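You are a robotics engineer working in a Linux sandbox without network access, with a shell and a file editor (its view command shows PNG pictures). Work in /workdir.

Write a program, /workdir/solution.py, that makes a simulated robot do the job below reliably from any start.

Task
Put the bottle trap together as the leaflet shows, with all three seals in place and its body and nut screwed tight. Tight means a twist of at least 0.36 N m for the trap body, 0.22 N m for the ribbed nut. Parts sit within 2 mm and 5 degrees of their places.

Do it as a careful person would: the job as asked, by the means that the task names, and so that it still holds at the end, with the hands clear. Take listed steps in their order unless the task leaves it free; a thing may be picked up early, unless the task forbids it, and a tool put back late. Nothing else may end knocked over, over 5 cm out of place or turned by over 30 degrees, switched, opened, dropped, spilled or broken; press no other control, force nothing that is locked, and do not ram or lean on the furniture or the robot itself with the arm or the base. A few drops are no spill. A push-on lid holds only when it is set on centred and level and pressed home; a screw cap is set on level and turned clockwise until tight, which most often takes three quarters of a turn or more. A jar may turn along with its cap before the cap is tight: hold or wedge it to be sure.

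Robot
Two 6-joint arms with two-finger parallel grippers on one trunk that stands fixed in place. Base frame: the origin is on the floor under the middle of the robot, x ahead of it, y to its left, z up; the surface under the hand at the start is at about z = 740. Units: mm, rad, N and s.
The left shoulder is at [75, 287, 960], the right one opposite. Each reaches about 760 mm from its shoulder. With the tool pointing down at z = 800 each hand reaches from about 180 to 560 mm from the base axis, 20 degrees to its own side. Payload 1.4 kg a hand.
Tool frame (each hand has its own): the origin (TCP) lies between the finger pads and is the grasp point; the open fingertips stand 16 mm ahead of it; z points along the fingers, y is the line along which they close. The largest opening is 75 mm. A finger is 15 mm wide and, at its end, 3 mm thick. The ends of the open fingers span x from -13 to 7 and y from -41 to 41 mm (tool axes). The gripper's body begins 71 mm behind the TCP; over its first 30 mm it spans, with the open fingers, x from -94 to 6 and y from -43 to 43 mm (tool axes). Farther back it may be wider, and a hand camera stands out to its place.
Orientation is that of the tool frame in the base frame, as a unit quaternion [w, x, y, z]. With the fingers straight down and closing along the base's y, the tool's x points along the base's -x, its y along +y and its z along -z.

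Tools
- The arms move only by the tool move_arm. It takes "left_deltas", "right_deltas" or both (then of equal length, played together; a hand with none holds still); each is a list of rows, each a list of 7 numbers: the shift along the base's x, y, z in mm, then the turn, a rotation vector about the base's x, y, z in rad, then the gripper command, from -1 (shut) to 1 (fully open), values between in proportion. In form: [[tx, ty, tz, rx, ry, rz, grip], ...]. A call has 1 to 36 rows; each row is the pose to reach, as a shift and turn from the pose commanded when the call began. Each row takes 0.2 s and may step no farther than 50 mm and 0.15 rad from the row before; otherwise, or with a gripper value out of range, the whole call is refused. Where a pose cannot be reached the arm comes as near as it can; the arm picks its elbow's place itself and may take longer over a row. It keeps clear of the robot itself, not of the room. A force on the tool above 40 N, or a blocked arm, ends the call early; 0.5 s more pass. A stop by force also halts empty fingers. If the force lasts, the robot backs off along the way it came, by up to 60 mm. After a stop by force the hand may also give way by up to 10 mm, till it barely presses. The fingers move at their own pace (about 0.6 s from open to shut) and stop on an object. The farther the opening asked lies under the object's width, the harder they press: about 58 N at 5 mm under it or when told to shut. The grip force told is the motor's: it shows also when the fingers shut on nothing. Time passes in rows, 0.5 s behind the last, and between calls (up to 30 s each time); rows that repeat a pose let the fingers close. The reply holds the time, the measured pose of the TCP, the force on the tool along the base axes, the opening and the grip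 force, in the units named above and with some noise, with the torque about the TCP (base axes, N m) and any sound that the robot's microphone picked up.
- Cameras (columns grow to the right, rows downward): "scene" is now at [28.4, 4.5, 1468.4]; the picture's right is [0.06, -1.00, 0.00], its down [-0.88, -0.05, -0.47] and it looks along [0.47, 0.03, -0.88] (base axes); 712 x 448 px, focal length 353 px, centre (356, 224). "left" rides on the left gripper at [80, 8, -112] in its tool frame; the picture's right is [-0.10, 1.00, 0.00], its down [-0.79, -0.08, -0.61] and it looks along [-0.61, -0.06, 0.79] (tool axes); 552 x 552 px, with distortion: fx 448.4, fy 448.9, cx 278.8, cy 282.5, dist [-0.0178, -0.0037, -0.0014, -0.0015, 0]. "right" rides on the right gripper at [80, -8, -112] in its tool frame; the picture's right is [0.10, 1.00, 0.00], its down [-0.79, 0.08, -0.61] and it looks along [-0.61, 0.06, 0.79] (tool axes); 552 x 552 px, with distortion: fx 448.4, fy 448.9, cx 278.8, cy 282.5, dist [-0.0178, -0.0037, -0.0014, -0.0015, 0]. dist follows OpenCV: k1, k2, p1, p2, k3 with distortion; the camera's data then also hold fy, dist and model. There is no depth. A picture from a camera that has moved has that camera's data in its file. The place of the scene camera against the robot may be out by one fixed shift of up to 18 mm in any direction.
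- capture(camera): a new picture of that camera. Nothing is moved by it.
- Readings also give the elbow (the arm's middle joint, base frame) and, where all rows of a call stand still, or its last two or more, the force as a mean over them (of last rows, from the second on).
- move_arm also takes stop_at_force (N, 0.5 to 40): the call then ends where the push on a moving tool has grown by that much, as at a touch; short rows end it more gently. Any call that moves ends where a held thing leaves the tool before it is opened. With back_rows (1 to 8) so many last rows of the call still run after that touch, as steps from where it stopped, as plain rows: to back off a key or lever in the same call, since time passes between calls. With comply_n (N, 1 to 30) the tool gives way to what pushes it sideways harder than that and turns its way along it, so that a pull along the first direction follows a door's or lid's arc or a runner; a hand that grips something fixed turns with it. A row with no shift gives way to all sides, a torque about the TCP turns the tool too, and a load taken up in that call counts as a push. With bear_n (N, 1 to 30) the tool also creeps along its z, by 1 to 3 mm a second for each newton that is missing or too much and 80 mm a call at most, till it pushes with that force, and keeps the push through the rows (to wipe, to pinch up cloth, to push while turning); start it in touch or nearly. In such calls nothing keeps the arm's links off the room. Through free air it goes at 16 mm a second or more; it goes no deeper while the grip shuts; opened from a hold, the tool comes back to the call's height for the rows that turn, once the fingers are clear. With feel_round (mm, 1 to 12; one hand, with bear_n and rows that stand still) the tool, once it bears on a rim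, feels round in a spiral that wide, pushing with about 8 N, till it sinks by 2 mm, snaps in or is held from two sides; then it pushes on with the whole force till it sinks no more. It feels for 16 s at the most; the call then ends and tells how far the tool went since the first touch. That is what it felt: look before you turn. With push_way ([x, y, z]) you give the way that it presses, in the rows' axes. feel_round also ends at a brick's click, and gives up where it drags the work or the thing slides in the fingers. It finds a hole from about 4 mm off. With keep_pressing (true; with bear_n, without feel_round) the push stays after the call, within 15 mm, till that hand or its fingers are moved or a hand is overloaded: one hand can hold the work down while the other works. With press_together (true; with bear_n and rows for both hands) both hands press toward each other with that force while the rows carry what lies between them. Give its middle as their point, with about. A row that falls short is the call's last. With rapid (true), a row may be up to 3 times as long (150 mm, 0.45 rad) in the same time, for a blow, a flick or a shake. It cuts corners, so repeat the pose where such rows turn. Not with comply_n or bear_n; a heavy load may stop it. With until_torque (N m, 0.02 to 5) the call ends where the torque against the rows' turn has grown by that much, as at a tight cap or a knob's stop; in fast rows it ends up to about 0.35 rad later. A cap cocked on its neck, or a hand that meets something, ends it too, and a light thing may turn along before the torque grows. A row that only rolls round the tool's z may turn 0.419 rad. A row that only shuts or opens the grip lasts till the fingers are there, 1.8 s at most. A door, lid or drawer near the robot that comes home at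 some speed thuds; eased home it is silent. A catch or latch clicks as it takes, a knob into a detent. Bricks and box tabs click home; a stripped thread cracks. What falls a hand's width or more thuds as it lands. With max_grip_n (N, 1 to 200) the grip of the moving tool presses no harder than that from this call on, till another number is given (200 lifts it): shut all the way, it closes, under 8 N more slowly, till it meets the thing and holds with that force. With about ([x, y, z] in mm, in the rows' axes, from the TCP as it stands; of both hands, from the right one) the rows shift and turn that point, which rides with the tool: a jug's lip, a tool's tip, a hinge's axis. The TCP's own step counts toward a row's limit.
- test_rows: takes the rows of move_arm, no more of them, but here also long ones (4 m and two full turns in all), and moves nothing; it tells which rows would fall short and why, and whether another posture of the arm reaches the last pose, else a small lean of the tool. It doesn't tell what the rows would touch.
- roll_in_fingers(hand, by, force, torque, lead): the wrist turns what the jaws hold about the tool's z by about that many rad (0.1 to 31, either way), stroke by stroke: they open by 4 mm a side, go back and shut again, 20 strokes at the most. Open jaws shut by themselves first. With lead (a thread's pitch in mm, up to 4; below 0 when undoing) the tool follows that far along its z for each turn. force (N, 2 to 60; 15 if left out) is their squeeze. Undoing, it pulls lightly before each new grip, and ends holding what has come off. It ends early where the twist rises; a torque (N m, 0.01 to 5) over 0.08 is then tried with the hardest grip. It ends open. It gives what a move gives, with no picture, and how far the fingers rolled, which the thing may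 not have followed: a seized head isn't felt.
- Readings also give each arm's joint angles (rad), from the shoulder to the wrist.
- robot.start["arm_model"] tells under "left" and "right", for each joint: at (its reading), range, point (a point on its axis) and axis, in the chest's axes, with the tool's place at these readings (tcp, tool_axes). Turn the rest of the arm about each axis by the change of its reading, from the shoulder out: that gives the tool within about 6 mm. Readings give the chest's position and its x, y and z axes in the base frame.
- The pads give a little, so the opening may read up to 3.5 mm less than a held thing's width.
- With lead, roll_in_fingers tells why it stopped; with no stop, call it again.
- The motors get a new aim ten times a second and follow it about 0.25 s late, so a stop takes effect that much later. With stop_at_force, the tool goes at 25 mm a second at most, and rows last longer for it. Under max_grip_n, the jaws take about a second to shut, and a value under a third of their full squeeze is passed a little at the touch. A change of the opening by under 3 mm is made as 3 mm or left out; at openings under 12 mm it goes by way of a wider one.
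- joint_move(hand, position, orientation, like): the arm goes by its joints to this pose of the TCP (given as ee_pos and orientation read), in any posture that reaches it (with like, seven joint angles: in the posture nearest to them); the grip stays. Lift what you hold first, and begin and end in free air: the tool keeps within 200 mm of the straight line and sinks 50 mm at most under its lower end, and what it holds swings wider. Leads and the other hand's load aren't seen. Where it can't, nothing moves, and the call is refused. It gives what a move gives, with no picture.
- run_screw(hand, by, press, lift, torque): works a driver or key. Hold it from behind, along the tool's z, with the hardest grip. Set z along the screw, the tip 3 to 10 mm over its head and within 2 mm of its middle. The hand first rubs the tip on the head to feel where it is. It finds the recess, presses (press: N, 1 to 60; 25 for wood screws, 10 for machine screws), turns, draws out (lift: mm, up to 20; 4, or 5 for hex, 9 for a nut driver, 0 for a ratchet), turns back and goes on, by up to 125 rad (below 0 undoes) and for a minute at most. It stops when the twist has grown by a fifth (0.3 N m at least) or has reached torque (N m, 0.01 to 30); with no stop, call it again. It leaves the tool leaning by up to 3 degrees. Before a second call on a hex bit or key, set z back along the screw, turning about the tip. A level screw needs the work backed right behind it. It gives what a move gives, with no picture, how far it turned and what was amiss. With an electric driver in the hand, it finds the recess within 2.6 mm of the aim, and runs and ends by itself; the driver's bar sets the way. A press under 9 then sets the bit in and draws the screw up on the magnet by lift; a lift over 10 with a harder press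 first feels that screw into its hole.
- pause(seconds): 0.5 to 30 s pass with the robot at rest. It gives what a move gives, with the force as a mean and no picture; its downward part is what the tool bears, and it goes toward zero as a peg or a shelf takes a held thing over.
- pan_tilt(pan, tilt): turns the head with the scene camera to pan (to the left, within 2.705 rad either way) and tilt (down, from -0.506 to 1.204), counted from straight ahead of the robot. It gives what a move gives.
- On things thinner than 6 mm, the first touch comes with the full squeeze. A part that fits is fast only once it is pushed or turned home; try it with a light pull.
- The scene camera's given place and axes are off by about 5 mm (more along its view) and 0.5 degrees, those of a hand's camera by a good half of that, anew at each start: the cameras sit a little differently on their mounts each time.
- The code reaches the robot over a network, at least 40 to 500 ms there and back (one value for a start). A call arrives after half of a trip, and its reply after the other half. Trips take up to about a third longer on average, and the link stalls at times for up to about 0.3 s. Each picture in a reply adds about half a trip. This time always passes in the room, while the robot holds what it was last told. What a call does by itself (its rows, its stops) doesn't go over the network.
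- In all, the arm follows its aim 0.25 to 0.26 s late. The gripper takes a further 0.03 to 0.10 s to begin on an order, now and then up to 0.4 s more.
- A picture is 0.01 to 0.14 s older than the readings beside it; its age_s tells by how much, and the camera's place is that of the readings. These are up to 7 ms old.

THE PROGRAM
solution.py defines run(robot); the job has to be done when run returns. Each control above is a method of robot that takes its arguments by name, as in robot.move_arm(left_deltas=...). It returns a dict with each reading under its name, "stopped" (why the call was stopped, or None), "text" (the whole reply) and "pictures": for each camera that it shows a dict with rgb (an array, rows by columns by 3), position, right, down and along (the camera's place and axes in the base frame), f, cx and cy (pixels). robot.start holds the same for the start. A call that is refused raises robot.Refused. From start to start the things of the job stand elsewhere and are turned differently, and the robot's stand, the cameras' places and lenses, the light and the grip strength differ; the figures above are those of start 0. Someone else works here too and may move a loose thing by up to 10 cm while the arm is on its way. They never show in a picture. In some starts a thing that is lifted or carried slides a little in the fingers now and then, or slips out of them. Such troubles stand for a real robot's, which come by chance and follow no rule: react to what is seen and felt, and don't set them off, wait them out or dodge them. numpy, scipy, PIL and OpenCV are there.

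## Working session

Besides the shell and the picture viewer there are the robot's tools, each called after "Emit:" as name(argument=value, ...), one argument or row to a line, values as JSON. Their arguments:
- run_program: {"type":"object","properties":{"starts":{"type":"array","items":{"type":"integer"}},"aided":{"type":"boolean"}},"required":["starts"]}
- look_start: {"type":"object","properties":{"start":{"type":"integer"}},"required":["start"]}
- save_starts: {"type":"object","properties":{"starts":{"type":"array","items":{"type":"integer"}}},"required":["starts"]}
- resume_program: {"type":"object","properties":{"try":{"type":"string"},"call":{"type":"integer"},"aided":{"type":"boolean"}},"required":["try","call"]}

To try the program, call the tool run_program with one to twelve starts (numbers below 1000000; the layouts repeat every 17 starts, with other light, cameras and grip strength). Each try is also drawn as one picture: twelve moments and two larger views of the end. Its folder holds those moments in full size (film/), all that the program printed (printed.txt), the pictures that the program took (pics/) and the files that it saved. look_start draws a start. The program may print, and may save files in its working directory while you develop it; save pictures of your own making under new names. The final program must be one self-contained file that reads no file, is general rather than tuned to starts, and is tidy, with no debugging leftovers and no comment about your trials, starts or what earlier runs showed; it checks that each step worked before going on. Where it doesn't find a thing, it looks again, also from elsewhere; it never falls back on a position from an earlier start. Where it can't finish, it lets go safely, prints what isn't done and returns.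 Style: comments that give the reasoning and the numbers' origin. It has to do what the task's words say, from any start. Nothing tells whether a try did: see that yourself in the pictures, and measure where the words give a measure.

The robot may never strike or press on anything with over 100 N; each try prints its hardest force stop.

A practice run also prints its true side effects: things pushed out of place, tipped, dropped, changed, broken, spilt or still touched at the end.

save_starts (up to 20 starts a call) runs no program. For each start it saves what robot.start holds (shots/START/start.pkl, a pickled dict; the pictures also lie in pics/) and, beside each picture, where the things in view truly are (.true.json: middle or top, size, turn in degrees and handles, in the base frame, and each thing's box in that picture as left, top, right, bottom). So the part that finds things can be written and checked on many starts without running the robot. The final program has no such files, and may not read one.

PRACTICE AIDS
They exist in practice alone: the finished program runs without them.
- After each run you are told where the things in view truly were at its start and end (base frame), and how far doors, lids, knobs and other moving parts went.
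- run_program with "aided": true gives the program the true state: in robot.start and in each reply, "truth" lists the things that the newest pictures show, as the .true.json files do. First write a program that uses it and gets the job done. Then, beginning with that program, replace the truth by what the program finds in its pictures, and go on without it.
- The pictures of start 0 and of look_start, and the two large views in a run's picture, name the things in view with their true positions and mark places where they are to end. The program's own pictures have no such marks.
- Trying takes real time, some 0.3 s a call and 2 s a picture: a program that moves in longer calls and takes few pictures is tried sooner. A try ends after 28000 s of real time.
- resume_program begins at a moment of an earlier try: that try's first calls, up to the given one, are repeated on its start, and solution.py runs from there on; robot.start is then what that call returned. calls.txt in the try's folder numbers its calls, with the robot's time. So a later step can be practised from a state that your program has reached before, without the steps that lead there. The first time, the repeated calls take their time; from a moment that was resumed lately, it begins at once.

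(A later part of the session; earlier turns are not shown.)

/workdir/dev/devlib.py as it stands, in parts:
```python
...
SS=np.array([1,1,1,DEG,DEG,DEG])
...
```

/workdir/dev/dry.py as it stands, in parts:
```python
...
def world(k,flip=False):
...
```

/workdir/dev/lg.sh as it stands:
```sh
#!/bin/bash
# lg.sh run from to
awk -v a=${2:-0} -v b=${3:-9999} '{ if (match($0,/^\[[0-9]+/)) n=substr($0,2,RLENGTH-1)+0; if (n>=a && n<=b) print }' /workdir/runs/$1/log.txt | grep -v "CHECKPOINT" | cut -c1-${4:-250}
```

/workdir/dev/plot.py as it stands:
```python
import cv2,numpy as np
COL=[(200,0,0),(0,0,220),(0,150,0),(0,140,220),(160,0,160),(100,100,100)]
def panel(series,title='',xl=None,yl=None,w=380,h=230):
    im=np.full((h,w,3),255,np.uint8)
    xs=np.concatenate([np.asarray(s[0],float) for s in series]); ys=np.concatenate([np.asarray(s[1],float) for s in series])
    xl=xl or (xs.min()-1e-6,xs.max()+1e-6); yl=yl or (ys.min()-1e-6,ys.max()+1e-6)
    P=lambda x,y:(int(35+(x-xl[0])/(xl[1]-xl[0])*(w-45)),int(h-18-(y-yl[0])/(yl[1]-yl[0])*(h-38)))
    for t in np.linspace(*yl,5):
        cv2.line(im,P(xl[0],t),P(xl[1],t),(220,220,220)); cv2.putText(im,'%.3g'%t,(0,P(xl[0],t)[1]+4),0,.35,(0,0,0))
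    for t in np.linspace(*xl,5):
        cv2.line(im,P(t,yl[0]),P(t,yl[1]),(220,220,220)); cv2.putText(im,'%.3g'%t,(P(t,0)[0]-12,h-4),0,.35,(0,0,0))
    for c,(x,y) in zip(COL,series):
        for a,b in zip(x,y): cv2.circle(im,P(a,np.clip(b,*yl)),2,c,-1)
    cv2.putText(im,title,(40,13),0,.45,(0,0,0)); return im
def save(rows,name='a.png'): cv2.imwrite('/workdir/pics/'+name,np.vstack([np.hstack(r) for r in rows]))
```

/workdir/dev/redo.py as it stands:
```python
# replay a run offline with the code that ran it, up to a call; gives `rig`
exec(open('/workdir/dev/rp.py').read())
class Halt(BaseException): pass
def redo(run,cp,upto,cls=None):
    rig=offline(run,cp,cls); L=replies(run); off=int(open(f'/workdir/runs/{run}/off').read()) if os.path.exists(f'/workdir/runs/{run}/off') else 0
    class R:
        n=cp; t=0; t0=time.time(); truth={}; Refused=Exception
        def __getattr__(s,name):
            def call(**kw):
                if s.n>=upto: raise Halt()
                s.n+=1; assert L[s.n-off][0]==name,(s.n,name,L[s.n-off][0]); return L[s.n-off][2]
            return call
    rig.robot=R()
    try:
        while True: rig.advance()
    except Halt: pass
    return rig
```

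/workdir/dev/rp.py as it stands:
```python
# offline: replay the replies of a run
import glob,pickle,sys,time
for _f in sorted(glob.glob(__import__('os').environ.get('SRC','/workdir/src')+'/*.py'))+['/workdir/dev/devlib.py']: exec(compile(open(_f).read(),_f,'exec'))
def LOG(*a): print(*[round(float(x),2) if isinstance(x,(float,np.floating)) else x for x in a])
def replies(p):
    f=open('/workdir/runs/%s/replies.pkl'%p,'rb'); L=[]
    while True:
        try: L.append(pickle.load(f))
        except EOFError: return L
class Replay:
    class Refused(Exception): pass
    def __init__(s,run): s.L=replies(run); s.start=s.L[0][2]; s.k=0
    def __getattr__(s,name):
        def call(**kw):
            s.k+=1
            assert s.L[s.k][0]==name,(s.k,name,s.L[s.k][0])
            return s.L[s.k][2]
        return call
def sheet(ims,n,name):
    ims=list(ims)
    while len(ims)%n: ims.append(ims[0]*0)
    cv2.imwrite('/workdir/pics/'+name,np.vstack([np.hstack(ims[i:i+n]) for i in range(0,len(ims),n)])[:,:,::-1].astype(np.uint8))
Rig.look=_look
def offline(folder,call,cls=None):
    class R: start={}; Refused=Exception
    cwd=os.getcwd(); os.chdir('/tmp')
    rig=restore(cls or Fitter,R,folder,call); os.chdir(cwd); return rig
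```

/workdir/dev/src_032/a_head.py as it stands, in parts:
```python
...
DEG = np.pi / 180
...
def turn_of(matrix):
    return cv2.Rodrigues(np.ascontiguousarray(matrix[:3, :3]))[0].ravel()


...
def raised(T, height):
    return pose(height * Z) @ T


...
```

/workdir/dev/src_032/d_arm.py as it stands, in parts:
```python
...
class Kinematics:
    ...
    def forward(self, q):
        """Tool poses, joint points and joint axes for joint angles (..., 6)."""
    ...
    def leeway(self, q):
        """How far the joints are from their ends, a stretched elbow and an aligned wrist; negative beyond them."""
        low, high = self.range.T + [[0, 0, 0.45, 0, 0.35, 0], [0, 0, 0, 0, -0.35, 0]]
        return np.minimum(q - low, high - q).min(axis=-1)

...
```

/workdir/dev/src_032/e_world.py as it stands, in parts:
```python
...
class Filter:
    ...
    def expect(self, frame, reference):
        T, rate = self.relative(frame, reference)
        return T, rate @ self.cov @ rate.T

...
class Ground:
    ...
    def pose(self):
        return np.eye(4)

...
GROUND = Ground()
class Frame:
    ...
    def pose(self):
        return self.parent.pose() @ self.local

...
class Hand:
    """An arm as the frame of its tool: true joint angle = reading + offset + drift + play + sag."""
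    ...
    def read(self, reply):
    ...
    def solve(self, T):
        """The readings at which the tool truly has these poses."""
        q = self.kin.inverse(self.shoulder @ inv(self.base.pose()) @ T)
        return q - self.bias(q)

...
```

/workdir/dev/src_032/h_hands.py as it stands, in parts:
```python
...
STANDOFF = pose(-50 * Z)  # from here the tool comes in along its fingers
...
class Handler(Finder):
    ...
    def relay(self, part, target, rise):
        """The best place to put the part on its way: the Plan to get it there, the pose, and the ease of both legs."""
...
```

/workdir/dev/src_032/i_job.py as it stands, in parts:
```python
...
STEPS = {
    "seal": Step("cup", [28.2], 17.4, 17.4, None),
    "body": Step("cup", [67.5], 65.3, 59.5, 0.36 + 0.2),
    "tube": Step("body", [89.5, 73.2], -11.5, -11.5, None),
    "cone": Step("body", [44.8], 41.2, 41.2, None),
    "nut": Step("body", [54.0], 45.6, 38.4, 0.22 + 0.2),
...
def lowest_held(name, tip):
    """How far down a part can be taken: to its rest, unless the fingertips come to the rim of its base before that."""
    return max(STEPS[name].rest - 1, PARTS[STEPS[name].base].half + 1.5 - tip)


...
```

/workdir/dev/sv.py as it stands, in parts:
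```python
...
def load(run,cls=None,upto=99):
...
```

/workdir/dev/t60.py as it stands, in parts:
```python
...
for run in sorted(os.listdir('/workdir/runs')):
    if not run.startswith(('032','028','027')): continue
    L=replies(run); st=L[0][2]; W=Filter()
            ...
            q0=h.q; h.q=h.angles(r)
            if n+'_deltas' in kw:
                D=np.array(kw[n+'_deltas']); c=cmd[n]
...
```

View /workdir/pics/a.png

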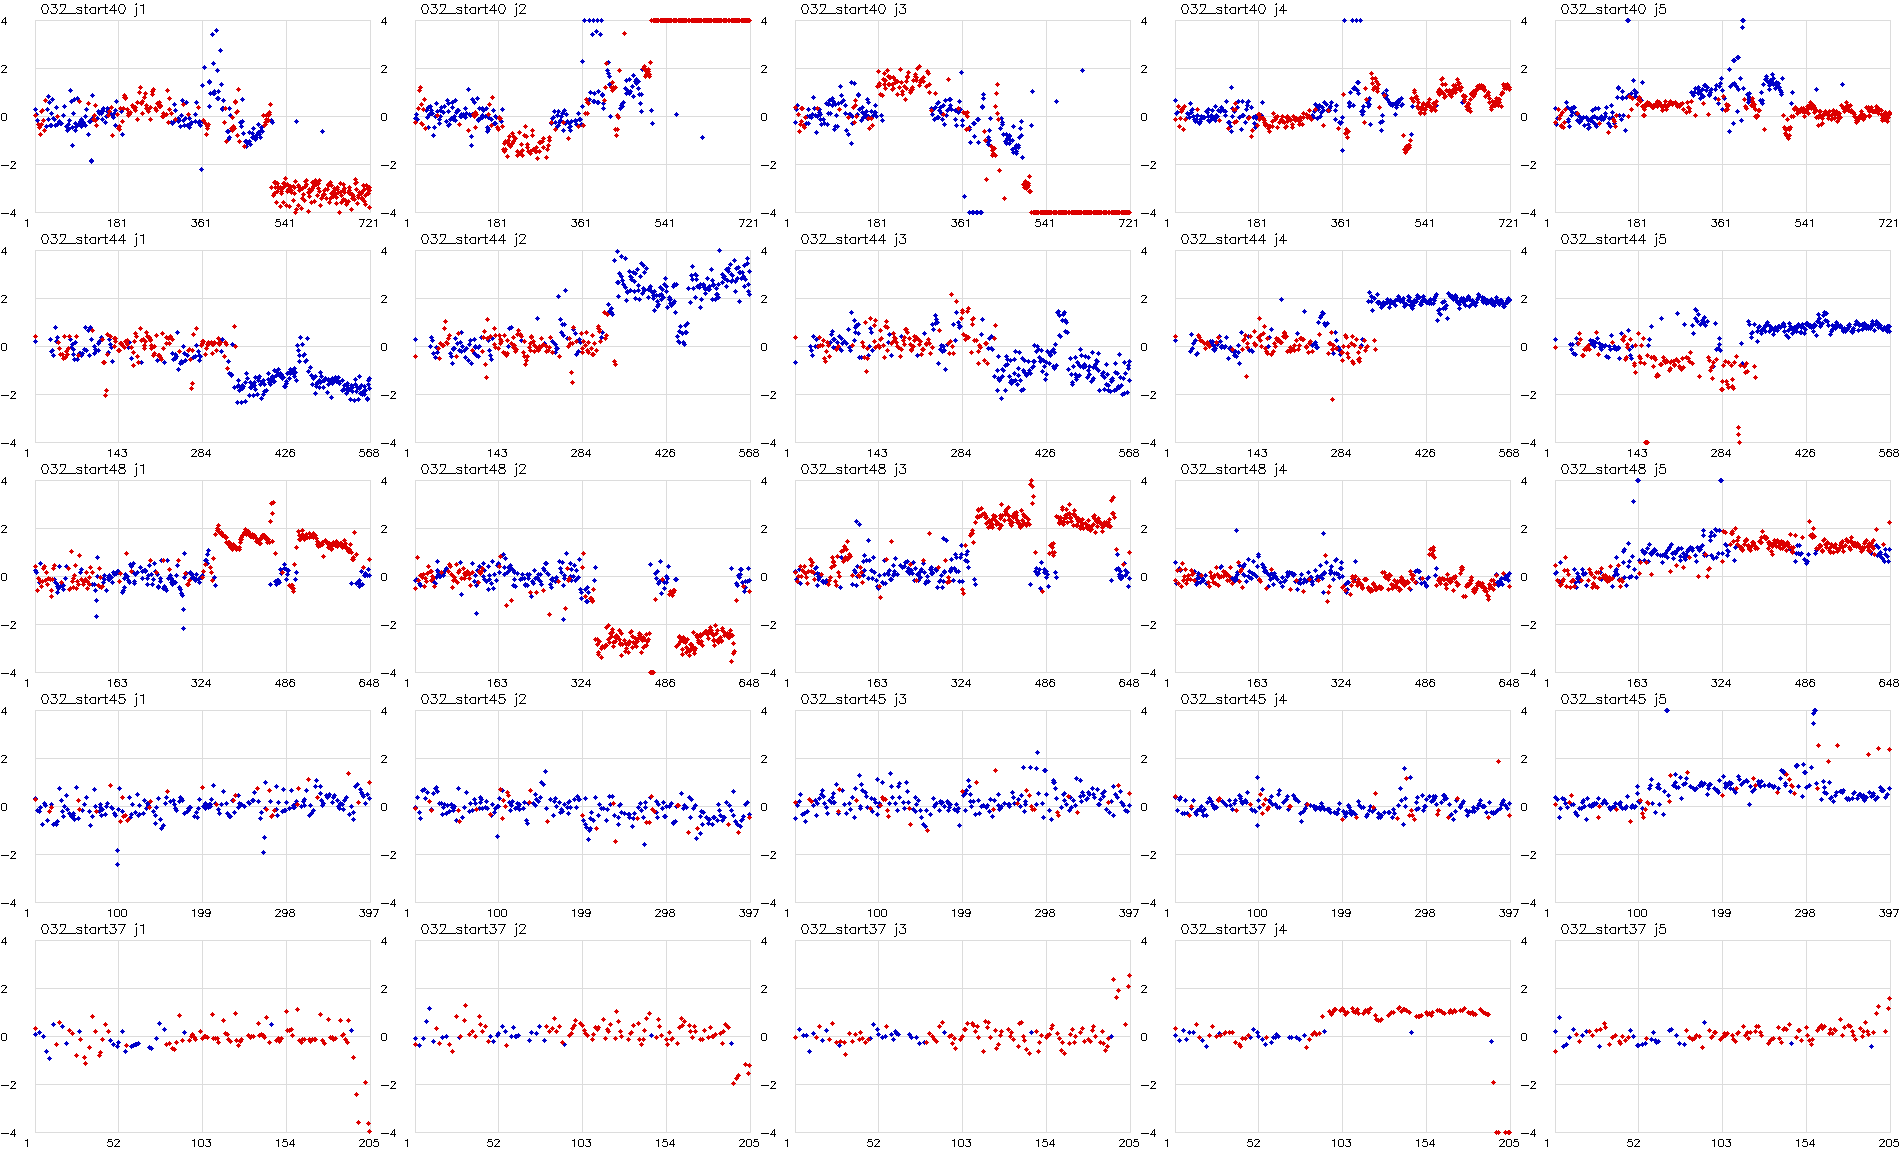

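```bash
cd /workdir && cat > dev/t62.py <<'E'
import os,sys
os.environ['SRC']='/workdir/dev/src_032'
exec(open('/workdir/dev/rp.py').read())
exec(open('/workdir/dev/plot.py').read())
D=pickle.load(open('/workdir/dev/track.pkl','rb'))
runs=['032_start40','032_start44','032_start48','032_start45','032_start37']
rows=[]
for i,run in enumerate(runs):
    st=pickle.load(open('/workdir/runs/%s/start.pkl'%run,'rb')); S=[]
    for n in('left','right'):
        kin=Hand(Filter(),n,st).kin
        R=[r for r in D[run] if r['hand']==n]
        for r in R:
            A,B=kin.forward(r['aims'][-1])[0],kin.forward(r['q'])[0]
            r['e']=np.r_[(B-A)[:3,3],turn_of(B[:3,:3]@A[:3,:3].T)/DEG]
        print(run,n,[(r['k'],str(r['stopped'])[:14]) for r in R if r['stopped']])
        R=[r for r in R if not r['stopped'] and len(r['aims'])>2]
        S.append((np.array([r['k'] for r in R]),np.array([r['e'] for r in R])))
    rows.append([panel([(k,e[:,j]) for k,e in S],run+' '+'x y z rx ry rz'.split()[j],yl=(-16,16) if j<3 else (-4,4),w=330) for j in range(6)])
    pickle.dump(D,open('/workdir/dev/track.pkl','wb'))
save(rows)
E
python dev/t62.py
```

```text
032_start40 left [(155, 'stopped in row'), (360, 'True'), (403, 'stopped in row')]
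032_start40 right []
032_start44 left []
032_start44 right [(154, 'stopped in row'), (310, 'stopped in row')]
032_start48 left [(152, 'stopped in row'), (160, 'stopped in row'), (320, 'stopped in row')]
032_start48 right []
032_start45 left [(132, 'stopped in row'), (305, 'stopped in row')]
032_start45 right []
032_start37 left []
032_start37 right []
```

View /workdir/pics/a.png

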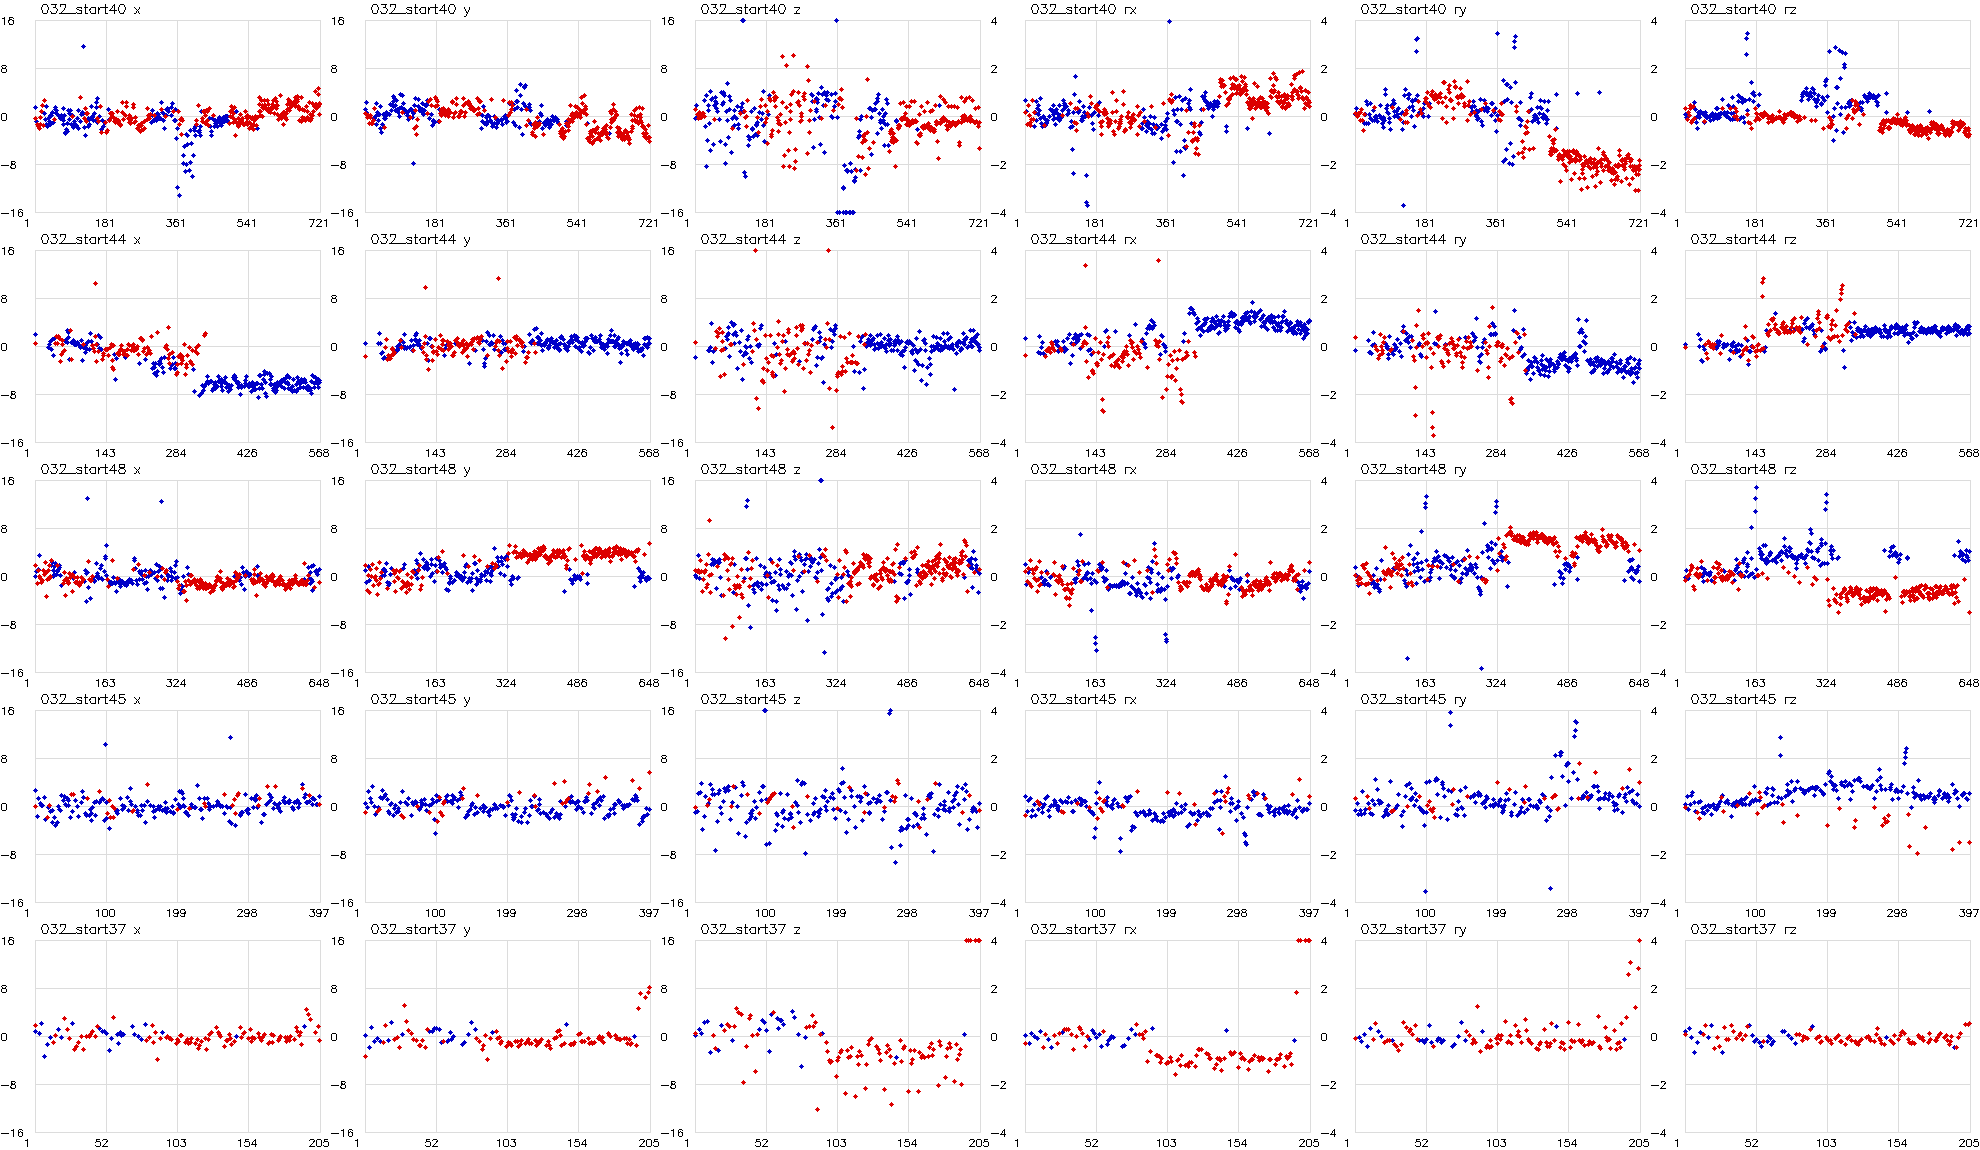

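```bash
cd /workdir && python - <<'E'
s=open('dev/t60.py').read()
s=s.replace("""            if n+'_deltas' in kw:""","""            if n+'_deltas' not in kw and r['stopped']: cmd[n]=h.kin.forward(h.q)[0]
            if n+'_deltas' in kw:""").replace("('032','028','027')","('032','028')")
open('dev/t60.py','w').write(s)
E
python dev/t60.py >/dev/null; python dev/t62.py; grep -h "TEXT" runs/032_start40/log.txt | cut -c1-330 | head -20
```

```text
032_start40 left [(155, 'stopped in row'), (360, 'True'), (403, 'stopped in row')]
032_start40 right []
032_start44 left []
032_start44 right [(154, 'stopped in row'), (310, 'stopped in row')]
032_start48 left [(152, 'stopped in row'), (160, 'stopped in row'), (320, 'stopped in row')]
032_start48 right []
032_start45 left [(132, 'stopped in row'), (305, 'stopped in row')]
032_start45 right []
032_start37 left []
032_start37 right []
   TEXT 155 ['stopped in row 16 (left hand): the torque grew by the amount asked; the commanded pose is now the measured one']
   TEXT 360 ['left hand out of reach, approached as far as the arm can: row 22 (row 22: joint 6 at its end (1 is at the shoulder); short by 2.0 mm and 0.052 rad)']
   TEXT 403 ['stopped in row 5 (left hand): the torque grew by the amount asked; the commanded pose is now the measured one']
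```

View /workdir/pics/a.png

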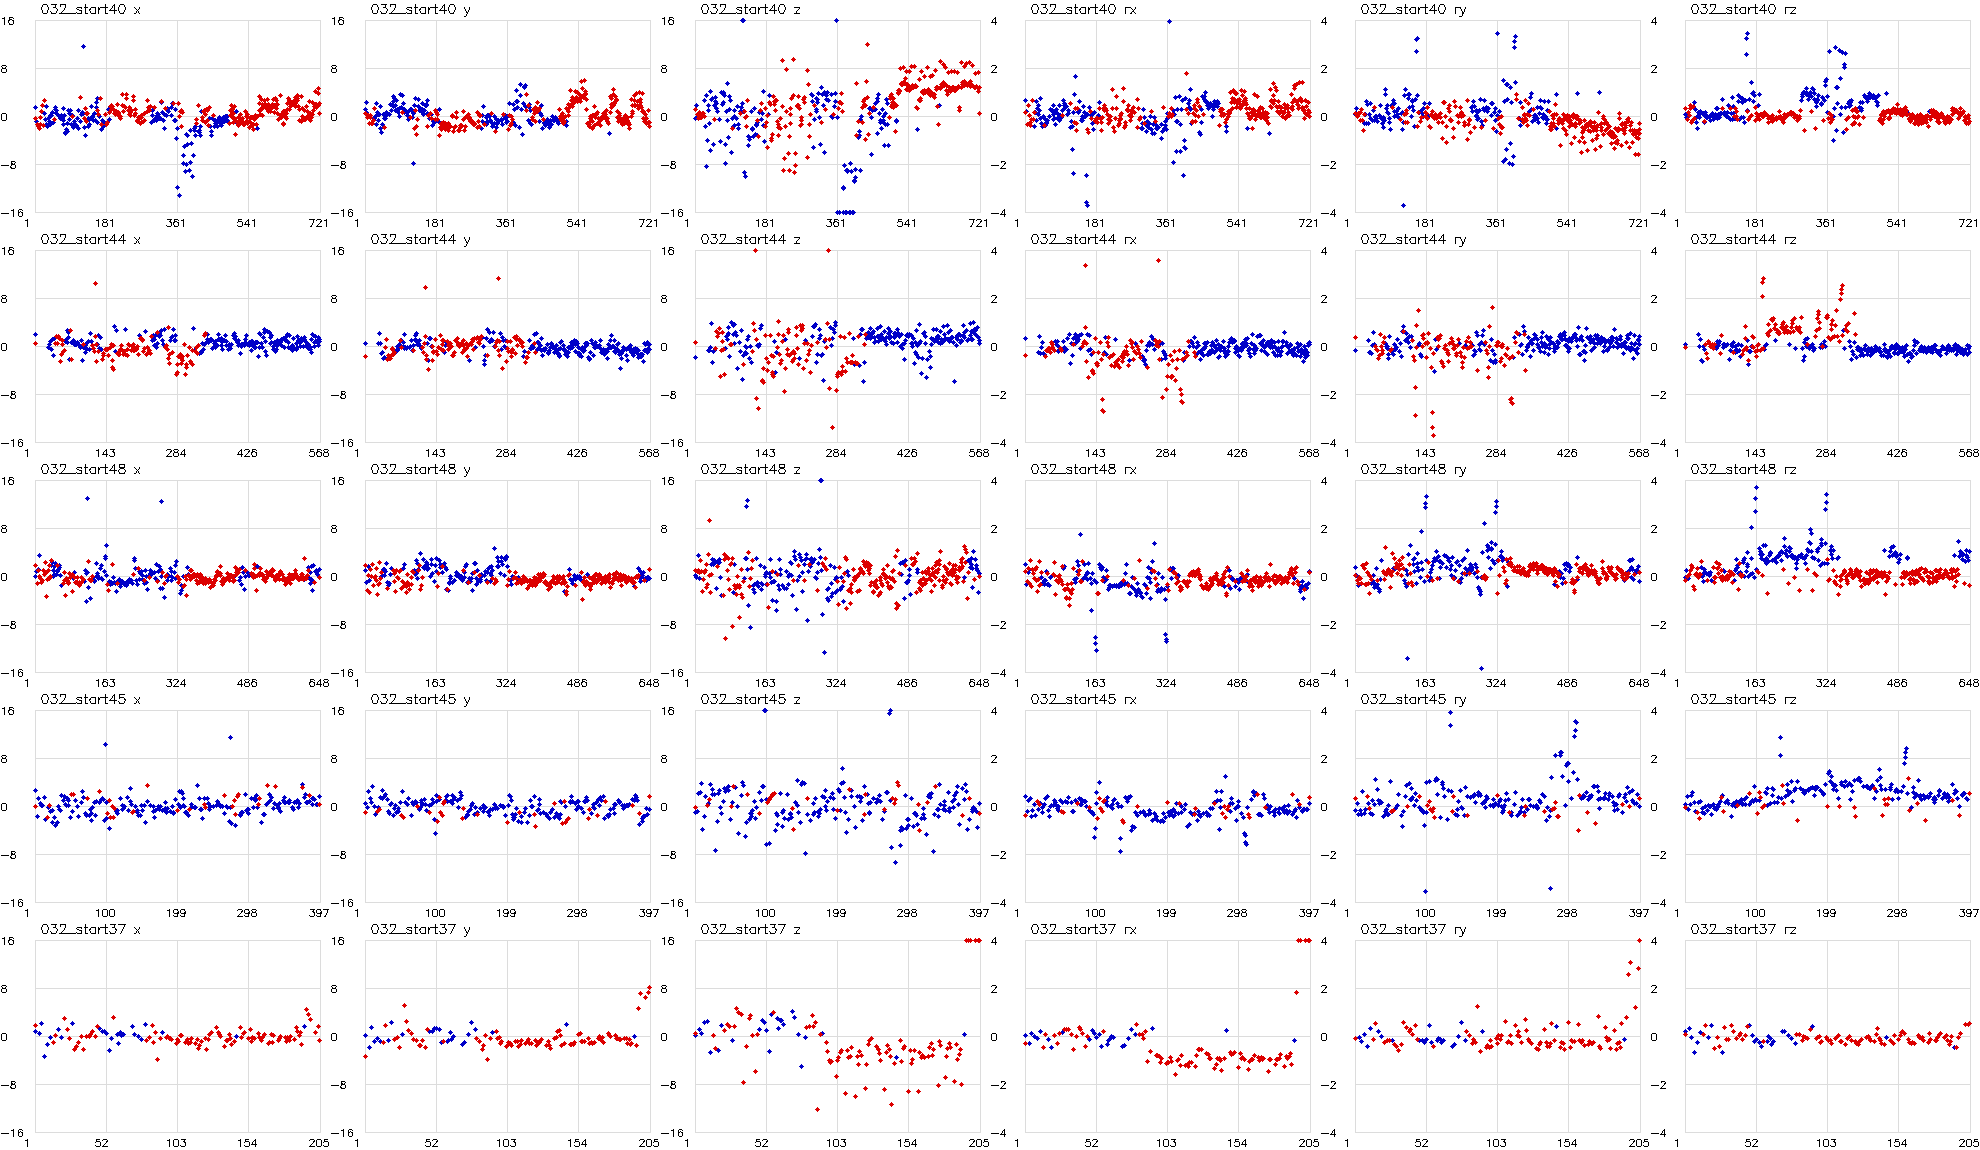

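```bash
cd /workdir && cat > dev/t63.py <<'E'
import pickle,numpy as np,sys
np.set_printoptions(precision=1,suppress=True,linewidth=200)
D=pickle.load(open('/workdir/dev/track.pkl','rb')); DEG=np.pi/180
for r in D[sys.argv[1]]:
    if int(sys.argv[2])<=r['k']<=int(sys.argv[3]): print(r['k'],r['hand'],len(r['aims'])-1,r['e'],'dq',(r['q']-r['aims'][-1])/DEG,'q6 %.2f'%r['q'][5],r['open'],r['F'],r['stopped'] and 'STOP')
E
python dev/t63.py 032_start40 356 412; python - <<'E'
import pickle
s=pickle.load(open('/workdir/runs/032_start40/start.pkl','rb')); print(s['arm_model']['left']['range'])
E
```

```text
357 left 4 [ 1.1 -0.3  3.8 -0.4 -0.2  1.4] dq [-0.1 -0.4 -0.1  0.3 -0.3  1.4] q6 1.90 68.2 [0.2, -0.5, 0.2] False
358 left 1 [ 0.4 -0.1  2.6 -0.2  0.1  1.2] dq [-0.1 -0.1 -0.3  0.5 -0.2  1.1] q6 1.90 52.4 [0.0, -0.4, 1.2] False
359 left 23 [-3.7 -1.1 19.  -0.5 -0.6  1.5] dq [ 0.1 -2.2 -0.4  1.8 -0.3  1.6] q6 0.01 52.4 [-1.8, 0.4, 5.6] False
360 left 22 [ 9.8 -0.8 20.5  0.5 -3.6  4.7] dq [ 0.5 -1.1 -2.4  0.4  1.9  5.3] q6 -2.05 52.4 [1.1, -0.7, 7.0] STOP
361 left 2 [-2.  -0.9 -0.2 -0.1  0.   0.8] dq [ 0.2 -0.2  0.4 -0.2 -0.1  1.1] q6 -2.04 52.4 [0.8, -0.3, 7.8] False
362 left 4 [-11.9  -0.  -20.4   0.1   3.4   0.1] dq [ 0.2  1.3  2.3 -0.4 -1.4  0.3] q6 -2.05 52.4 [-3.4, 0.8, 0.1] False
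363 right 21 [ 2.  -2.3  1.3 -0.  -0.1 -0.1] dq [-0.3  0.3 -0.8  0.8  0.  -0.4] q6 -1.82 52.4 [-11.4, -2.8, -1.0] False
366 left 32 [-13.3   2.2 -34.6   3.9   0.2   2.7] dq [ 4.6  2.   4.5 -3.4  7.7  0.7] q6 1.95 52.4 [2.2, -0.7, -4.9] False
367 right 27 [-0.1  0.   2.3  0.1 -0.3  0.1] dq [ 0.  -0.3 -0.1  0.1 -0.  -0.1] q6 0.98 75.0 [0.7, 0.5, 0.6] False
369 right 5 [ 0.7 -1.6  2.3  0.  -0.7 -0.3] dq [-0.2 -0.8  0.5 -0.5  0.2  0.1] q6 1.02 75.0 [0.3, 0.1, 1.2] False
371 right 4 [-1.7 -1.2  2.1 -0.  -0.   0. ] dq [-0.1 -0.6  0.4  0.2  0.  -0.1] q6 1.04 75.0 [-1.7, -1.1, 2.4] False
372 right 4 [ 0.9 -0.1  3.7  0.3 -0.5 -0.1] dq [-0.1 -0.5 -0.1  0.  -0.2  0. ] q6 1.04 75.0 [0.5, 0.0, 1.1] False
373 right 4 [ 0.6 -0.6  0.7  0.1 -0.5 -0.1] dq [-0.1 -0.4  0.4 -0.5  0.1  0.1] q6 1.04 75.0 [0.0, 0.7, 1.1] False
374 right 1 [ 0.2 -0.9  0.6  0.1 -0.2  0. ] dq [-0.1 -0.2  0.2 -0.1  0.  -0.2] q6 1.04 54.9 [-2.1, -0.8, 0.0] False
375 left 21 [ -8.    2.  -19.3  -1.9  -1.9  -1. ] dq [  1.1   0.4   7.  -10.3   0.4  -0.6] q6 -0.07 52.4 [1.0, -0.4, 1.4] False
376 left 20 [ -6.7  -1.  -11.9   0.2   1.5  -0. ] dq [ 1.3  1.4  0.7 -0.5  0.6  2. ] q6 -1.97 52.4 [1.6, 0.2, -2.1] False
377 left 2 [ -6.6  -1.  -12.1   0.2   1.5  -0. ] dq [ 1.3  1.4  0.7 -0.5  0.5  1.9] q6 -1.97 52.4 [-0.4, -0.2, 0.2] False
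378 left 2 [-5.2  1.1 -8.2  0.   0.6  0.3] dq [ 1.1  0.9  1.  -1.1  1.   1.2] q6 -1.96 52.4 [0.5, 2.2, 0.5] False
379 left 1 [ -8.7  -1.  -15.1   1.3   1.8  -1.1] dq [ 1.2  1.1  0.9  0.4 -0.6  1.3] q6 -1.96 66.3 [-0.4, 2.0, 0.4] False
382 left 33 [ -9.2  -1.5 -17.4   0.8  -1.8   2.8] dq [ 4.7  3.4  3.4 -7.   7.6  1.3] q6 1.96 66.3 [1.1, -2.3, 0.3] False
383 left 1 [ -9.3  -2.5 -17.4   0.6  -1.8   3. ] dq [ 4.9  3.6  3.3 -7.1  8.   1.6] q6 1.97 52.4 [0.5, 0.0, -0.6] False
384 left 21 [ -8.1   4.3 -23.8  -1.5  -1.4  -0.6] dq [  0.9   2.2   6.9 -11.2   0.4  -0.3] q6 -0.13 52.4 [-2.5, 0.6, 1.1] False
385 left 20 [-3.2  2.4 -9.1 -0.2  1.3  1.2] dq [ 0.8  0.9  0.6 -0.3  1.2  2.3] q6 -1.97 52.4 [0.9, 0.4, 0.3] False
386 left 2 [-3.3  2.4 -9.1 -0.2  1.3  1.2] dq [ 0.8  0.9  0.6 -0.3  1.2  2.3] q6 -1.97 52.4 [0.6, 0.8, 0.4] False
387 left 2 [-4.8  1.4 -9.3  0.3  0.7  0.5] dq [ 1.1  1.   0.9 -0.9  1.1  1.4] q6 -1.96 52.4 [1.7, 1.6, 0.8] False
388 left 1 [ -8.    0.5 -16.6   1.5   2.   -0.8] dq [ 1.   1.   1.   0.7 -0.5  1.4] q6 -1.96 66.3 [-0.2, 0.2, -0.3] False
391 left 33 [ -9.1  -1.8 -18.8   0.8  -2.    2.7] dq [ 4.5  3.6  3.5 -7.3  7.4  1.2] q6 1.97 66.3 [-0.1, 0.5, 1.2] False
392 left 1 [ -9.5  -1.7 -19.2   0.8  -1.8   2.8] dq [ 4.6  3.5  3.5 -7.1  7.4  1.4] q6 1.97 53.3 [0.9, -0.4, 1.6] False
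393 left 21 [ -7.8   5.3 -24.4  -1.5  -1.2   0.1] dq [  1.    1.9   6.9 -10.6   1.1   0.2] q6 -0.12 53.3 [-0.5, 2.4, -0.1] False
394 left 20 [-2.4  3.4 -7.9 -0.4  1.2  1.6] dq [ 0.7  0.7  0.6 -0.1  1.4  2.5] q6 -1.96 53.3 [-0.5, 4.3, 0.5] False
395 left 2 [-2.4  3.4 -7.9 -0.4  1.2  1.6] dq [ 0.7  0.7  0.6 -0.1  1.4  2.5] q6 -1.96 53.3 [0.4, 3.9, 0.4] False
396 left 2 [-4.6  1.1 -9.3  0.3  0.5  0.4] dq [ 1.   1.   1.  -1.1  1.   1.1] q6 -1.95 53.3 [-0.5, 5.2, -0.7] False
397 left 1 [ -8.5  -0.8 -15.6   1.4   1.7  -1.1] dq [ 1.1  1.1  1.   0.3 -0.6  1.1] q6 -1.96 66.3 [-0.5, 0.4, 0.8] False
400 left 33 [-10.1  -3.  -16.4   0.6  -2.    2.6] dq [ 4.7  2.7  3.4 -6.4  7.5  1.6] q6 1.97 66.3 [0.6, 1.0, 0.7] False
401 left 1 [ -8.3  -3.3 -13.2  -0.1  -2.4   2.9] dq [ 4.6  2.7  3.4 -7.3  7.6  1.7] q6 1.97 53.3 [0.0, -0.1, 0.9] False
402 left 21 [ -6.6   2.1 -17.4  -2.5  -1.7  -0.7] dq [  0.8   1.3   6.5 -10.8   0.2  -0.2] q6 -0.11 53.3 [-0.5, 2.4, 1.0] False
403 left 20 [ -7.4   6.2 -23.9 -69.9  56.1  38.4] dq [-4.8 -3.1 -0.2 -4.8 -5.7 92.5] q6 -0.39 53.3 [-0.4, 0.0, 0.5] STOP
404 left 2 [ -2.4   4.7 -10.9  -1.    2.9   2. ] dq [-0.3  0.3  0.9  0.4  0.2  3.7] q6 -0.45 53.3 [0.0, -0.5, -2.5] False
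405 left 2 [ -2.1   4.9 -10.8  -1.3   3.1   2.1] dq [-0.4  0.3  0.9  0.4  0.1  4. ] q6 -0.46 53.3 [-0.8, 0.1, -2.4] False
406 left 2 [ -1.7   5.1 -10.2  -1.4   3.3   2.6] dq [-0.4  0.3  0.5  0.9  0.4  4.4] q6 -0.47 53.3 [0.5, 0.3, -1.9] False
407 left 2 [-3.3  1.6 -8.9  0.7  1.4  0.4] dq [0.3 0.6 0.3 0.7 0.2 1.1] q6 -0.47 53.3 [-1.7, -0.4, -3.1] False
408 right 2 [-0.7  3.6  5.5  1.8  0.7 -0.6] dq [-0.1 -0.2 -0.   0.1 -1.9  0.5] q6 1.06 54.2 [1.4, 0.3, 0.6] False
409 right 1 [-0.7  0.8  2.2  0.6  0.5 -0.2] dq [-0.1 -0.  -0.1  0.3 -0.7  0.1] q6 1.05 75.0 [0.3, 0.1, 0.1] False
410 right 7 [-1.3  1.  -3.3  0.3  0.9 -0.2] dq [ 0.   0.5  0.3 -0.1 -0.5  0.2] q6 0.98 75.0 [-0.1, 0.2, -0.9] False
[[-2.58309, 3.01942], [-1.53589, 2.05949], [0.0, 0.0], [0.03491, 3.05433], [-1.53589, 1.53589], [0.03491, 3.10669], [-2.05949, 2.05949]]
```

```bash
cd /workdir && dev/lg.sh 032_start34 215 325 260
```

```text
[216 392/607] looks [('body', [0.67, 0.58]), ('cone', [0.94, 0.94])]
[216 392/607] seat cone 0.94 [-0.2  0.5 -0. ] [ 0.  -0.1]
[216 392/607] TRUTH cup [350, 69, 777] t0 @216; seal [349, 70, 794] t0 @216; tube [350, 69, 825] t0 @216; cone [349, 69, 877] t0 @216; pipe [275, -123, 760] t84 @216; washer [403, -133, 761] t0 @216; body [353, 82, 836] t0 @216; nut [591, -42, 757] t17 @216;
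[216 392/607] plan nut 1.0 right tilt 45.0
[218 398/611] close in nut 0.69
[220 400/613] close in nut 0.63
[222 403/615] clasp nut 53.0 27.0
[224 405/618] held nut 0.53 [ 0.4  4.7  1.2  2.  -0.6  0.7]
[224 405/618] carry nut 1.0
[229 414/631] looks [('body', [0.59, 0.63]), ('nut', [0.56, 0.51])]
[229 414/631] align nut [-0.8 -0.4 71.2] [-0.8 -0.4] [-0.  -0.2]
[233 418/636] looks [('body', [0.58, 0.57]), ('nut', [0.65, 0.51])]
[233 418/636] align nut [-0.2 -0.2 58.7] [-0.2 -0.1] [ 0.  -0.3]
[234 421/638] lower nut 47.33 [-0.7 -0.8 47.8] [-0.7 -1.1  1.7]
[239 425/645] looks [('body', [0.57, 0.63]), ('nut', [0.61, 0.61])]
[239 425/645] seat nut 0.61 [-0.3  0.2  0.3] [ 0.1 -0.2]
[239 425/645] TRUTH cup [350, 69, 777] t0 @239; seal [349, 70, 794] t0 @239; tube [350, 69, 825] t0 @239; cone [349, 69, 877] t0 @239; pipe [275, -123, 760] t84 @239; washer [403, -133, 761] t0 @239; body [353, 82, 836] t0 @239; nut [350, 69, 882] t0 @239;
[242 433/650] close in nut 0.56
[242 433/650] TROUBLE Stuck('a straight move leaves the reach of the arm') False
[242 433/650] TRUTH cup [350, 69, 777] t0 @242; seal [349, 70, 794] t0 @242; tube [350, 69, 825] t0 @242; cone [349, 69, 877] t0 @242; pipe [275, -123, 760] t84 @242; washer [403, -133, 761] t0 @242; body [353, 82, 836] t0 @242; nut [350, 69, 882] t0 @242;
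[245 436/653] close in nut 0.57
[247 439/656] close in nut 0.59
[249 443/659] clasp nut 53.0 58.2
   TEXT 251 ['left hand out of reach, approached as far as the arm can: row 22 (row 22: joint 6 at its end (1 is at the shoulder); short by 1.0 mm and 0.052 rad)']
[255 460/690] lifted nut 43 0.78 0.16
[256 460/693] outlet [ 8.5  8.6  8.6  7.2  6.7  6.2  6.3  6.1  6.3  5.9  6.1  6.5  7.   7.6 11.3  8.6  7.9  8.9  8.8  9.   8.6  7.9  9.2  8.8]
[256 460/693] TRUTH cup [327, 82, 779] t4 @256; seal [328, 82, 796] t4 @256; tube [330, 79, 826] t4 @256; cone [333, 78, 879] t4 @256; pipe [275, -123, 760] t84 @256; washer [403, -133, 761] t0 @256; body [340, 88, 838] t4 @256; nut [333, 77, 882] t4 @256;
[258 473/715] station 2.43 [412.3 -63.5 912.9] [-0.4  0.6  0.7] 1.4
[260 476/722] close in cup 0.71
[262 479/727] close in cup 0.67
[264 483/732] clasp cup 55.0 58.0
[267 497/759] wind 241.79 0.04 0.05
[271 499/766] looks [('cup', [0.65, 0.59]), ('nut', [None, 0.0])]
[273 510/781] clasp nut 52.8 57.8
[276 523/809] wind 237.2 0.04 0.08
[280 524/816] looks [('cup', [0.54, 0.54]), ('nut', [None, 0.0])]
[282 535/832] clasp nut 52.2 58.1
[285 546/858] wind 236.06 0.02 0.02
[289 548/865] looks [('cup', [0.58, 0.57]), ('nut', [None, 0.0])]
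[291 559/886] clasp nut 53.0 57.8
   TEXT 293 ['stopped in row 8 (left hand): the torque grew by the amount asked; the commanded pose is now the measured one']
[294 566/904] TROUBLE Refused('row 1 steps farther than a row can; nothing moved') False
[294 566/904] TRUTH cup [405, -70, 903] t52 @293; seal [400, -59, 914] t52 @293; tube [387, -36, 932] t52 @293; cone [369, 0, 964] t52 @293; pipe [275, -123, 760] t84 @293; washer [403, -133, 761] t0 @293; body [385, -37, 950] t52 @293; nut [370, -2, 963] t52 
   TEXT 296 ['stopped in row 2 (left hand): the torque grew by the amount asked; the commanded pose is now the measured one']
[297 570/911] wind 9.17 0.41 0.47
[298 571/913] wind 10.31 0.39 0.44
[299 572/915] wind 11.46 0.47 0.54
[303 577/924] tight nut [ 0.1  0.2 39.4]
[305 577/928] looks [('cup', [0.7, 0.72]), ('nut', [None, 0.58])]
[305 577/928] home nut [ 0.1 -0.2 35.6]
[305 577/928] TRUTH cup [408, -67, 900] t52 @305; seal [403, -55, 911] t52 @305; tube [392, -32, 929] t51 @305; cone [374, 5, 962] t52 @305; pipe [275, -123, 760] t84 @305; washer [403, -133, 761] t0 @305; body [390, -33, 947] t52 @305; nut [375, 2, 961] t52 @
[305 577/933] site [437.1  16.8 777. ] [131.2] 12 18 2.87
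[305 577/933] carry nut 0.8
[314 601/975] set down nut 0.6 [   0.3    6.2    0.3    1.4   -5.  -176.4]
[314 601/975] TRUTH cup [428, 21, 777] t0 @314; seal [428, 22, 794] t0 @314; tube [428, 21, 825] t0 @314; cone [428, 21, 877] t0 @314; pipe [275, -123, 760] t84 @314; washer [403, -133, 761] t0 @314; body [428, 35, 836] t0 @314; nut [428, 21, 875] t0 @314;
[314 601/979] relay pipe -5.93 0.65 left [465.9 250.9 765.2] [-0.8  0.6  0. ]
[316 609/983] close in pipe 0.76
[318 611/986] close in pipe 0.7
[320 615/988] clasp pipe 30.5 28.1
[320 615/988] TROUBLE Stuck('a straight move leaves the reach of the arm') False
[320 615/988] TRUTH cup [428, 21, 777] t0 @320; seal [428, 22, 794] t0 @320; tube [428, 21, 825] t0 @320; cone [428, 21, 877] t0 @320; pipe [274, -123, 761] t84 @320; washer [403, -133, 761] t0 @320; body [428, 35, 836] t0 @320; nut [428, 21, 875] t0 @320;
[321 616/989] carry pipe -1.54
[321 616/989] TROUBLE Stuck('no way to take the pipe to its place') False
[321 616/989] TRUTH cup [428, 21, 777] t0 @321; seal [428, 22, 794] t0 @321; tube [428, 21, 825] t0 @321; cone [428, 21, 877] t0 @321; pipe [275, -123, 761] t84 @321; washer [403, -133, 761] t0 @321; body [428, 35, 836] t0 @321; nut [428, 21, 875] t0 @321;
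[322 618/990] carry pipe -0.27
[322 618/990] TROUBLE Stuck('no way to take the pipe to its place') False
[322 618/990] TRUTH cup [428, 21, 777] t0 @322; seal [428, 22, 794] t0 @322; tube [428, 21, 825] t0 @322; cone [428, 21, 877] t0 @322; pipe [275, -123, 761] t84 @322; washer [403, -133, 761] t0 @322; body [428, 35, 836] t0 @322; nut [428, 21, 875] t0 @322;
[323 620/992] TRUTH cup [428, 21, 777] t0 @323; seal [428, 22, 794] t0 @323; tube [428, 21, 825] t0 @323; cone [428, 21, 877] t0 @323; pipe [274, -123, 761] t84 @323; washer [403, -133, 761] t0 @323; body [428, 35, 836] t0 @323; nut [428, 21, 875] t0 @323;
[323 620/992] carry pipe -1.67
[323 620/992] TROUBLE Stuck('no way to take the pipe to its place') False
[323 620/992] TRUTH cup [428, 21, 777] t0 @323; seal [428, 22, 794] t0 @323; tube [428, 21, 825] t0 @323; cone [428, 21, 877] t0 @323; pipe [274, -123, 761] t84 @323; washer [403, -133, 761] t0 @323; body [428, 35, 836] t0 @323; nut [428, 21, 875] t0 @323;
[324 621/993] carry pipe -1.67
[324 621/993] TROUBLE Stuck('no way to take the pipe to its place') False
[324 621/993] TRUTH cup [428, 21, 777] t0 @324; seal [428, 22, 794] t0 @324; tube [428, 21, 825] t0 @324; cone [428, 21, 877] t0 @324; pipe [274, -123, 761] t84 @324; washer [403, -133, 761] t0 @324; body [428, 35, 836] t0 @324; nut [428, 21, 875] t0 @324;
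Traceback (most recent call last):
  File "solution.py", line 2302, in guarded
    try: f(*a,**k)
         ~^^^^^^^^
  File "solution.py", line 2299, in job
    rig.work(); print('undone',rig.undone())
    ~~~~~~~~^^
  File "solution.py", line 2193, in work
    in_a_row = 0 if self.attempt(self.advance) else in_a_row + 1
                    ~~~~~~~~~~~~^^^^^^^^^^^^^^
  File "solution.py", line 2296, in attempt
    if self.troubles>self.most: raise SystemExit('too many troubles')
                                ^^^^^^^^^^^^^^^^^^^^^^^^^^^^^^^^^^^^^
SystemExit: too many troubles
```

```bash
cd /workdir && cat > dev/t64.py <<'E'
exec(open('/workdir/dev/redo.py').read())
np.set_printoptions(precision=2)
class F(Fitter):
    def line(s,hand,*goals):
        ends=[hand.pose(),*goals]
        q=hand.solve(np.array(ends)); print(s.robot.n,hand.name,'q',q[0],'->',q[-1],'lee',hand.kin.leeway(q),'T',ends[-1][:3,3],ends[-1][:3,2], 'part', s.parts['pipe'].pose()[:3,0])
        return super().line(hand,*goals)
    def close_in(s,hand,part,grasp,tool,then=()):
        T=part.pose()@tool; q=hand.solve(np.array([T,raised(T,25),T@STANDOFF])); print('plan',q,hand.kin.leeway(q),T[:3,2],part.pose()[:3,0])
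        return super().close_in(hand,part,grasp,tool,then)
try: redo('032_start34',314,321,F)
except Stuck as e: print(e)
E
SRC=/workdir/dev/src_032 python dev/t64.py 2>&1 | tail -20; ls runs/032_start34/cp*|tail -8
```

```text
                  ~~~~~~~~~^^^^^^^^^^^^^
  File "/workdir/dev/src_032/h_hands.py", line 189, in pick
    self.close_in(hand, part, plan.grasp, plan.tool)
    ~~~~~~~~~~~~~^^^^^^^^^^^^^^^^^^^^^^^^^^^^^^^^^^^
  File "/workdir/dev/t64.py", line 10, in close_in
    return super().close_in(hand,part,grasp,tool,then)
           ~~~~~~~~~~~~~~~~^^^^^^^^^^^^^^^^^^^^^^^^^^^
  File "/workdir/dev/src_032/h_hands.py", line 154, in close_in
    if not self.travel(hand, [hand.solve(T @ STANDOFF)], [T, *then], first=not self.holder(part)):
           ~~~~~~~~~~~^^^^^^^^^^^^^^^^^^^^^^^^^^^^^^^^^^^^^^^^^^^^^^^^^^^^^^^^^^^^^^^^^^^^^^^^^^^
  File "/workdir/dev/src_032/f_rig.py", line 171, in travel
    self.follow({hand: path})
    ~~~~~~~~~~~^^^^^^^^^^^^^^
  File "/workdir/dev/src_032/f_rig.py", line 117, in follow
    stopped = self.drive(aims, **options)
  File "/workdir/dev/src_032/f_rig.py", line 99, in drive
    self.take_reply(self.robot.move_arm(**deltas, **options))
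                    ~~~~~~~~~~~~~~~~~~~^^^^^^^^^^^^^^^^^^^^^
  File "<string>", line 11, in call
AssertionError: (315, 'move_arm', 'capture')
runs/032_start34/cp294.pkl
runs/032_start34/cp305.pkl
runs/032_start34/cp314.pkl
runs/032_start34/cp320.pkl
runs/032_start34/cp321.pkl
runs/032_start34/cp322.pkl
runs/032_start34/cp323.pkl
runs/032_start34/cp324.pkl
```

```bash
cd /workdir && cat > dev/t64.py <<'E'
exec(open('/workdir/dev/redo.py').read())
np.set_printoptions(precision=2)
a=offline('032_start34',314); b=offline('032_start34',320)
h=b.hands[0]; print(h.load and h.load.name,h.q,h.kin.leeway(h.q),h.pose()); q=h.solve(raised(h.pose(),25)); print(q,h.kin.leeway(q)); print(h.kin.range.T)
p=a.parts['pipe']; print(p.pose()); print(b.parts['pipe'].pose())
low=lowest_held('pipe',28)+2; rise=STEPS['pipe'].mouths[0]+20-low
first,stop,ease=a.relay(p,raised(a.parts['body'].pose(),low),rise); print(first.ease,ease,first.hand.name)
T=p.pose()@first.tool; print(T); q=first.hand.solve(np.array([T,raised(T,25),T@STANDOFF])); print(q,first.hand.kin.leeway(q))
print(np.sqrt(np.diag(a.world.expect(p,GROUND)[1]))/SS)
E
SRC=/workdir/dev/src_032 python dev/t64.py 2>&1 | tail -40
```

```text
pipe [1.03 1.33 0.53 1.38 1.54 1.09] 0.045006094250012285 [[  -0.99   -0.08   -0.13  286.9 ]
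 [  -0.09    0.99    0.11 -121.67]
 [   0.12    0.12   -0.99  768.86]
 [   0.      0.      0.      1.  ]]
[1.03 1.32 0.44 1.48 1.54 1.09] -0.04263538696210406
[[-2.58 -1.54  0.03 -1.54  0.03 -2.06]
 [ 3.02  2.06  3.05  1.54  3.11  2.06]]
[[   0.08    0.13   -0.99  283.93]
 [  -1.      0.04   -0.08 -121.37]
 [   0.03    0.99    0.13  760.  ]
 [   0.      0.      0.      1.  ]]
[[   0.07    0.12   -0.99  283.98]
 [  -0.99   -0.11   -0.08 -121.89]
 [  -0.12    0.99    0.11  759.27]
 [   0.      0.      0.      1.  ]]
0.6478792890247165 0.6478792890247165 left
[[  -0.99   -0.08   -0.13  288.06]
 [  -0.08    1.     -0.04 -120.81]
 [   0.13   -0.03   -0.99  768.52]
 [   0.      0.      0.      1.  ]]
[[1.   1.11 0.98 1.04 1.45 1.06]
 [1.   1.07 0.95 1.11 1.45 1.06]
 [0.98 1.06 0.87 1.2  1.45 1.05]] [0.49 0.43 0.34]
[1.28 0.32 1.59 0.14 0.36 3.69]
```

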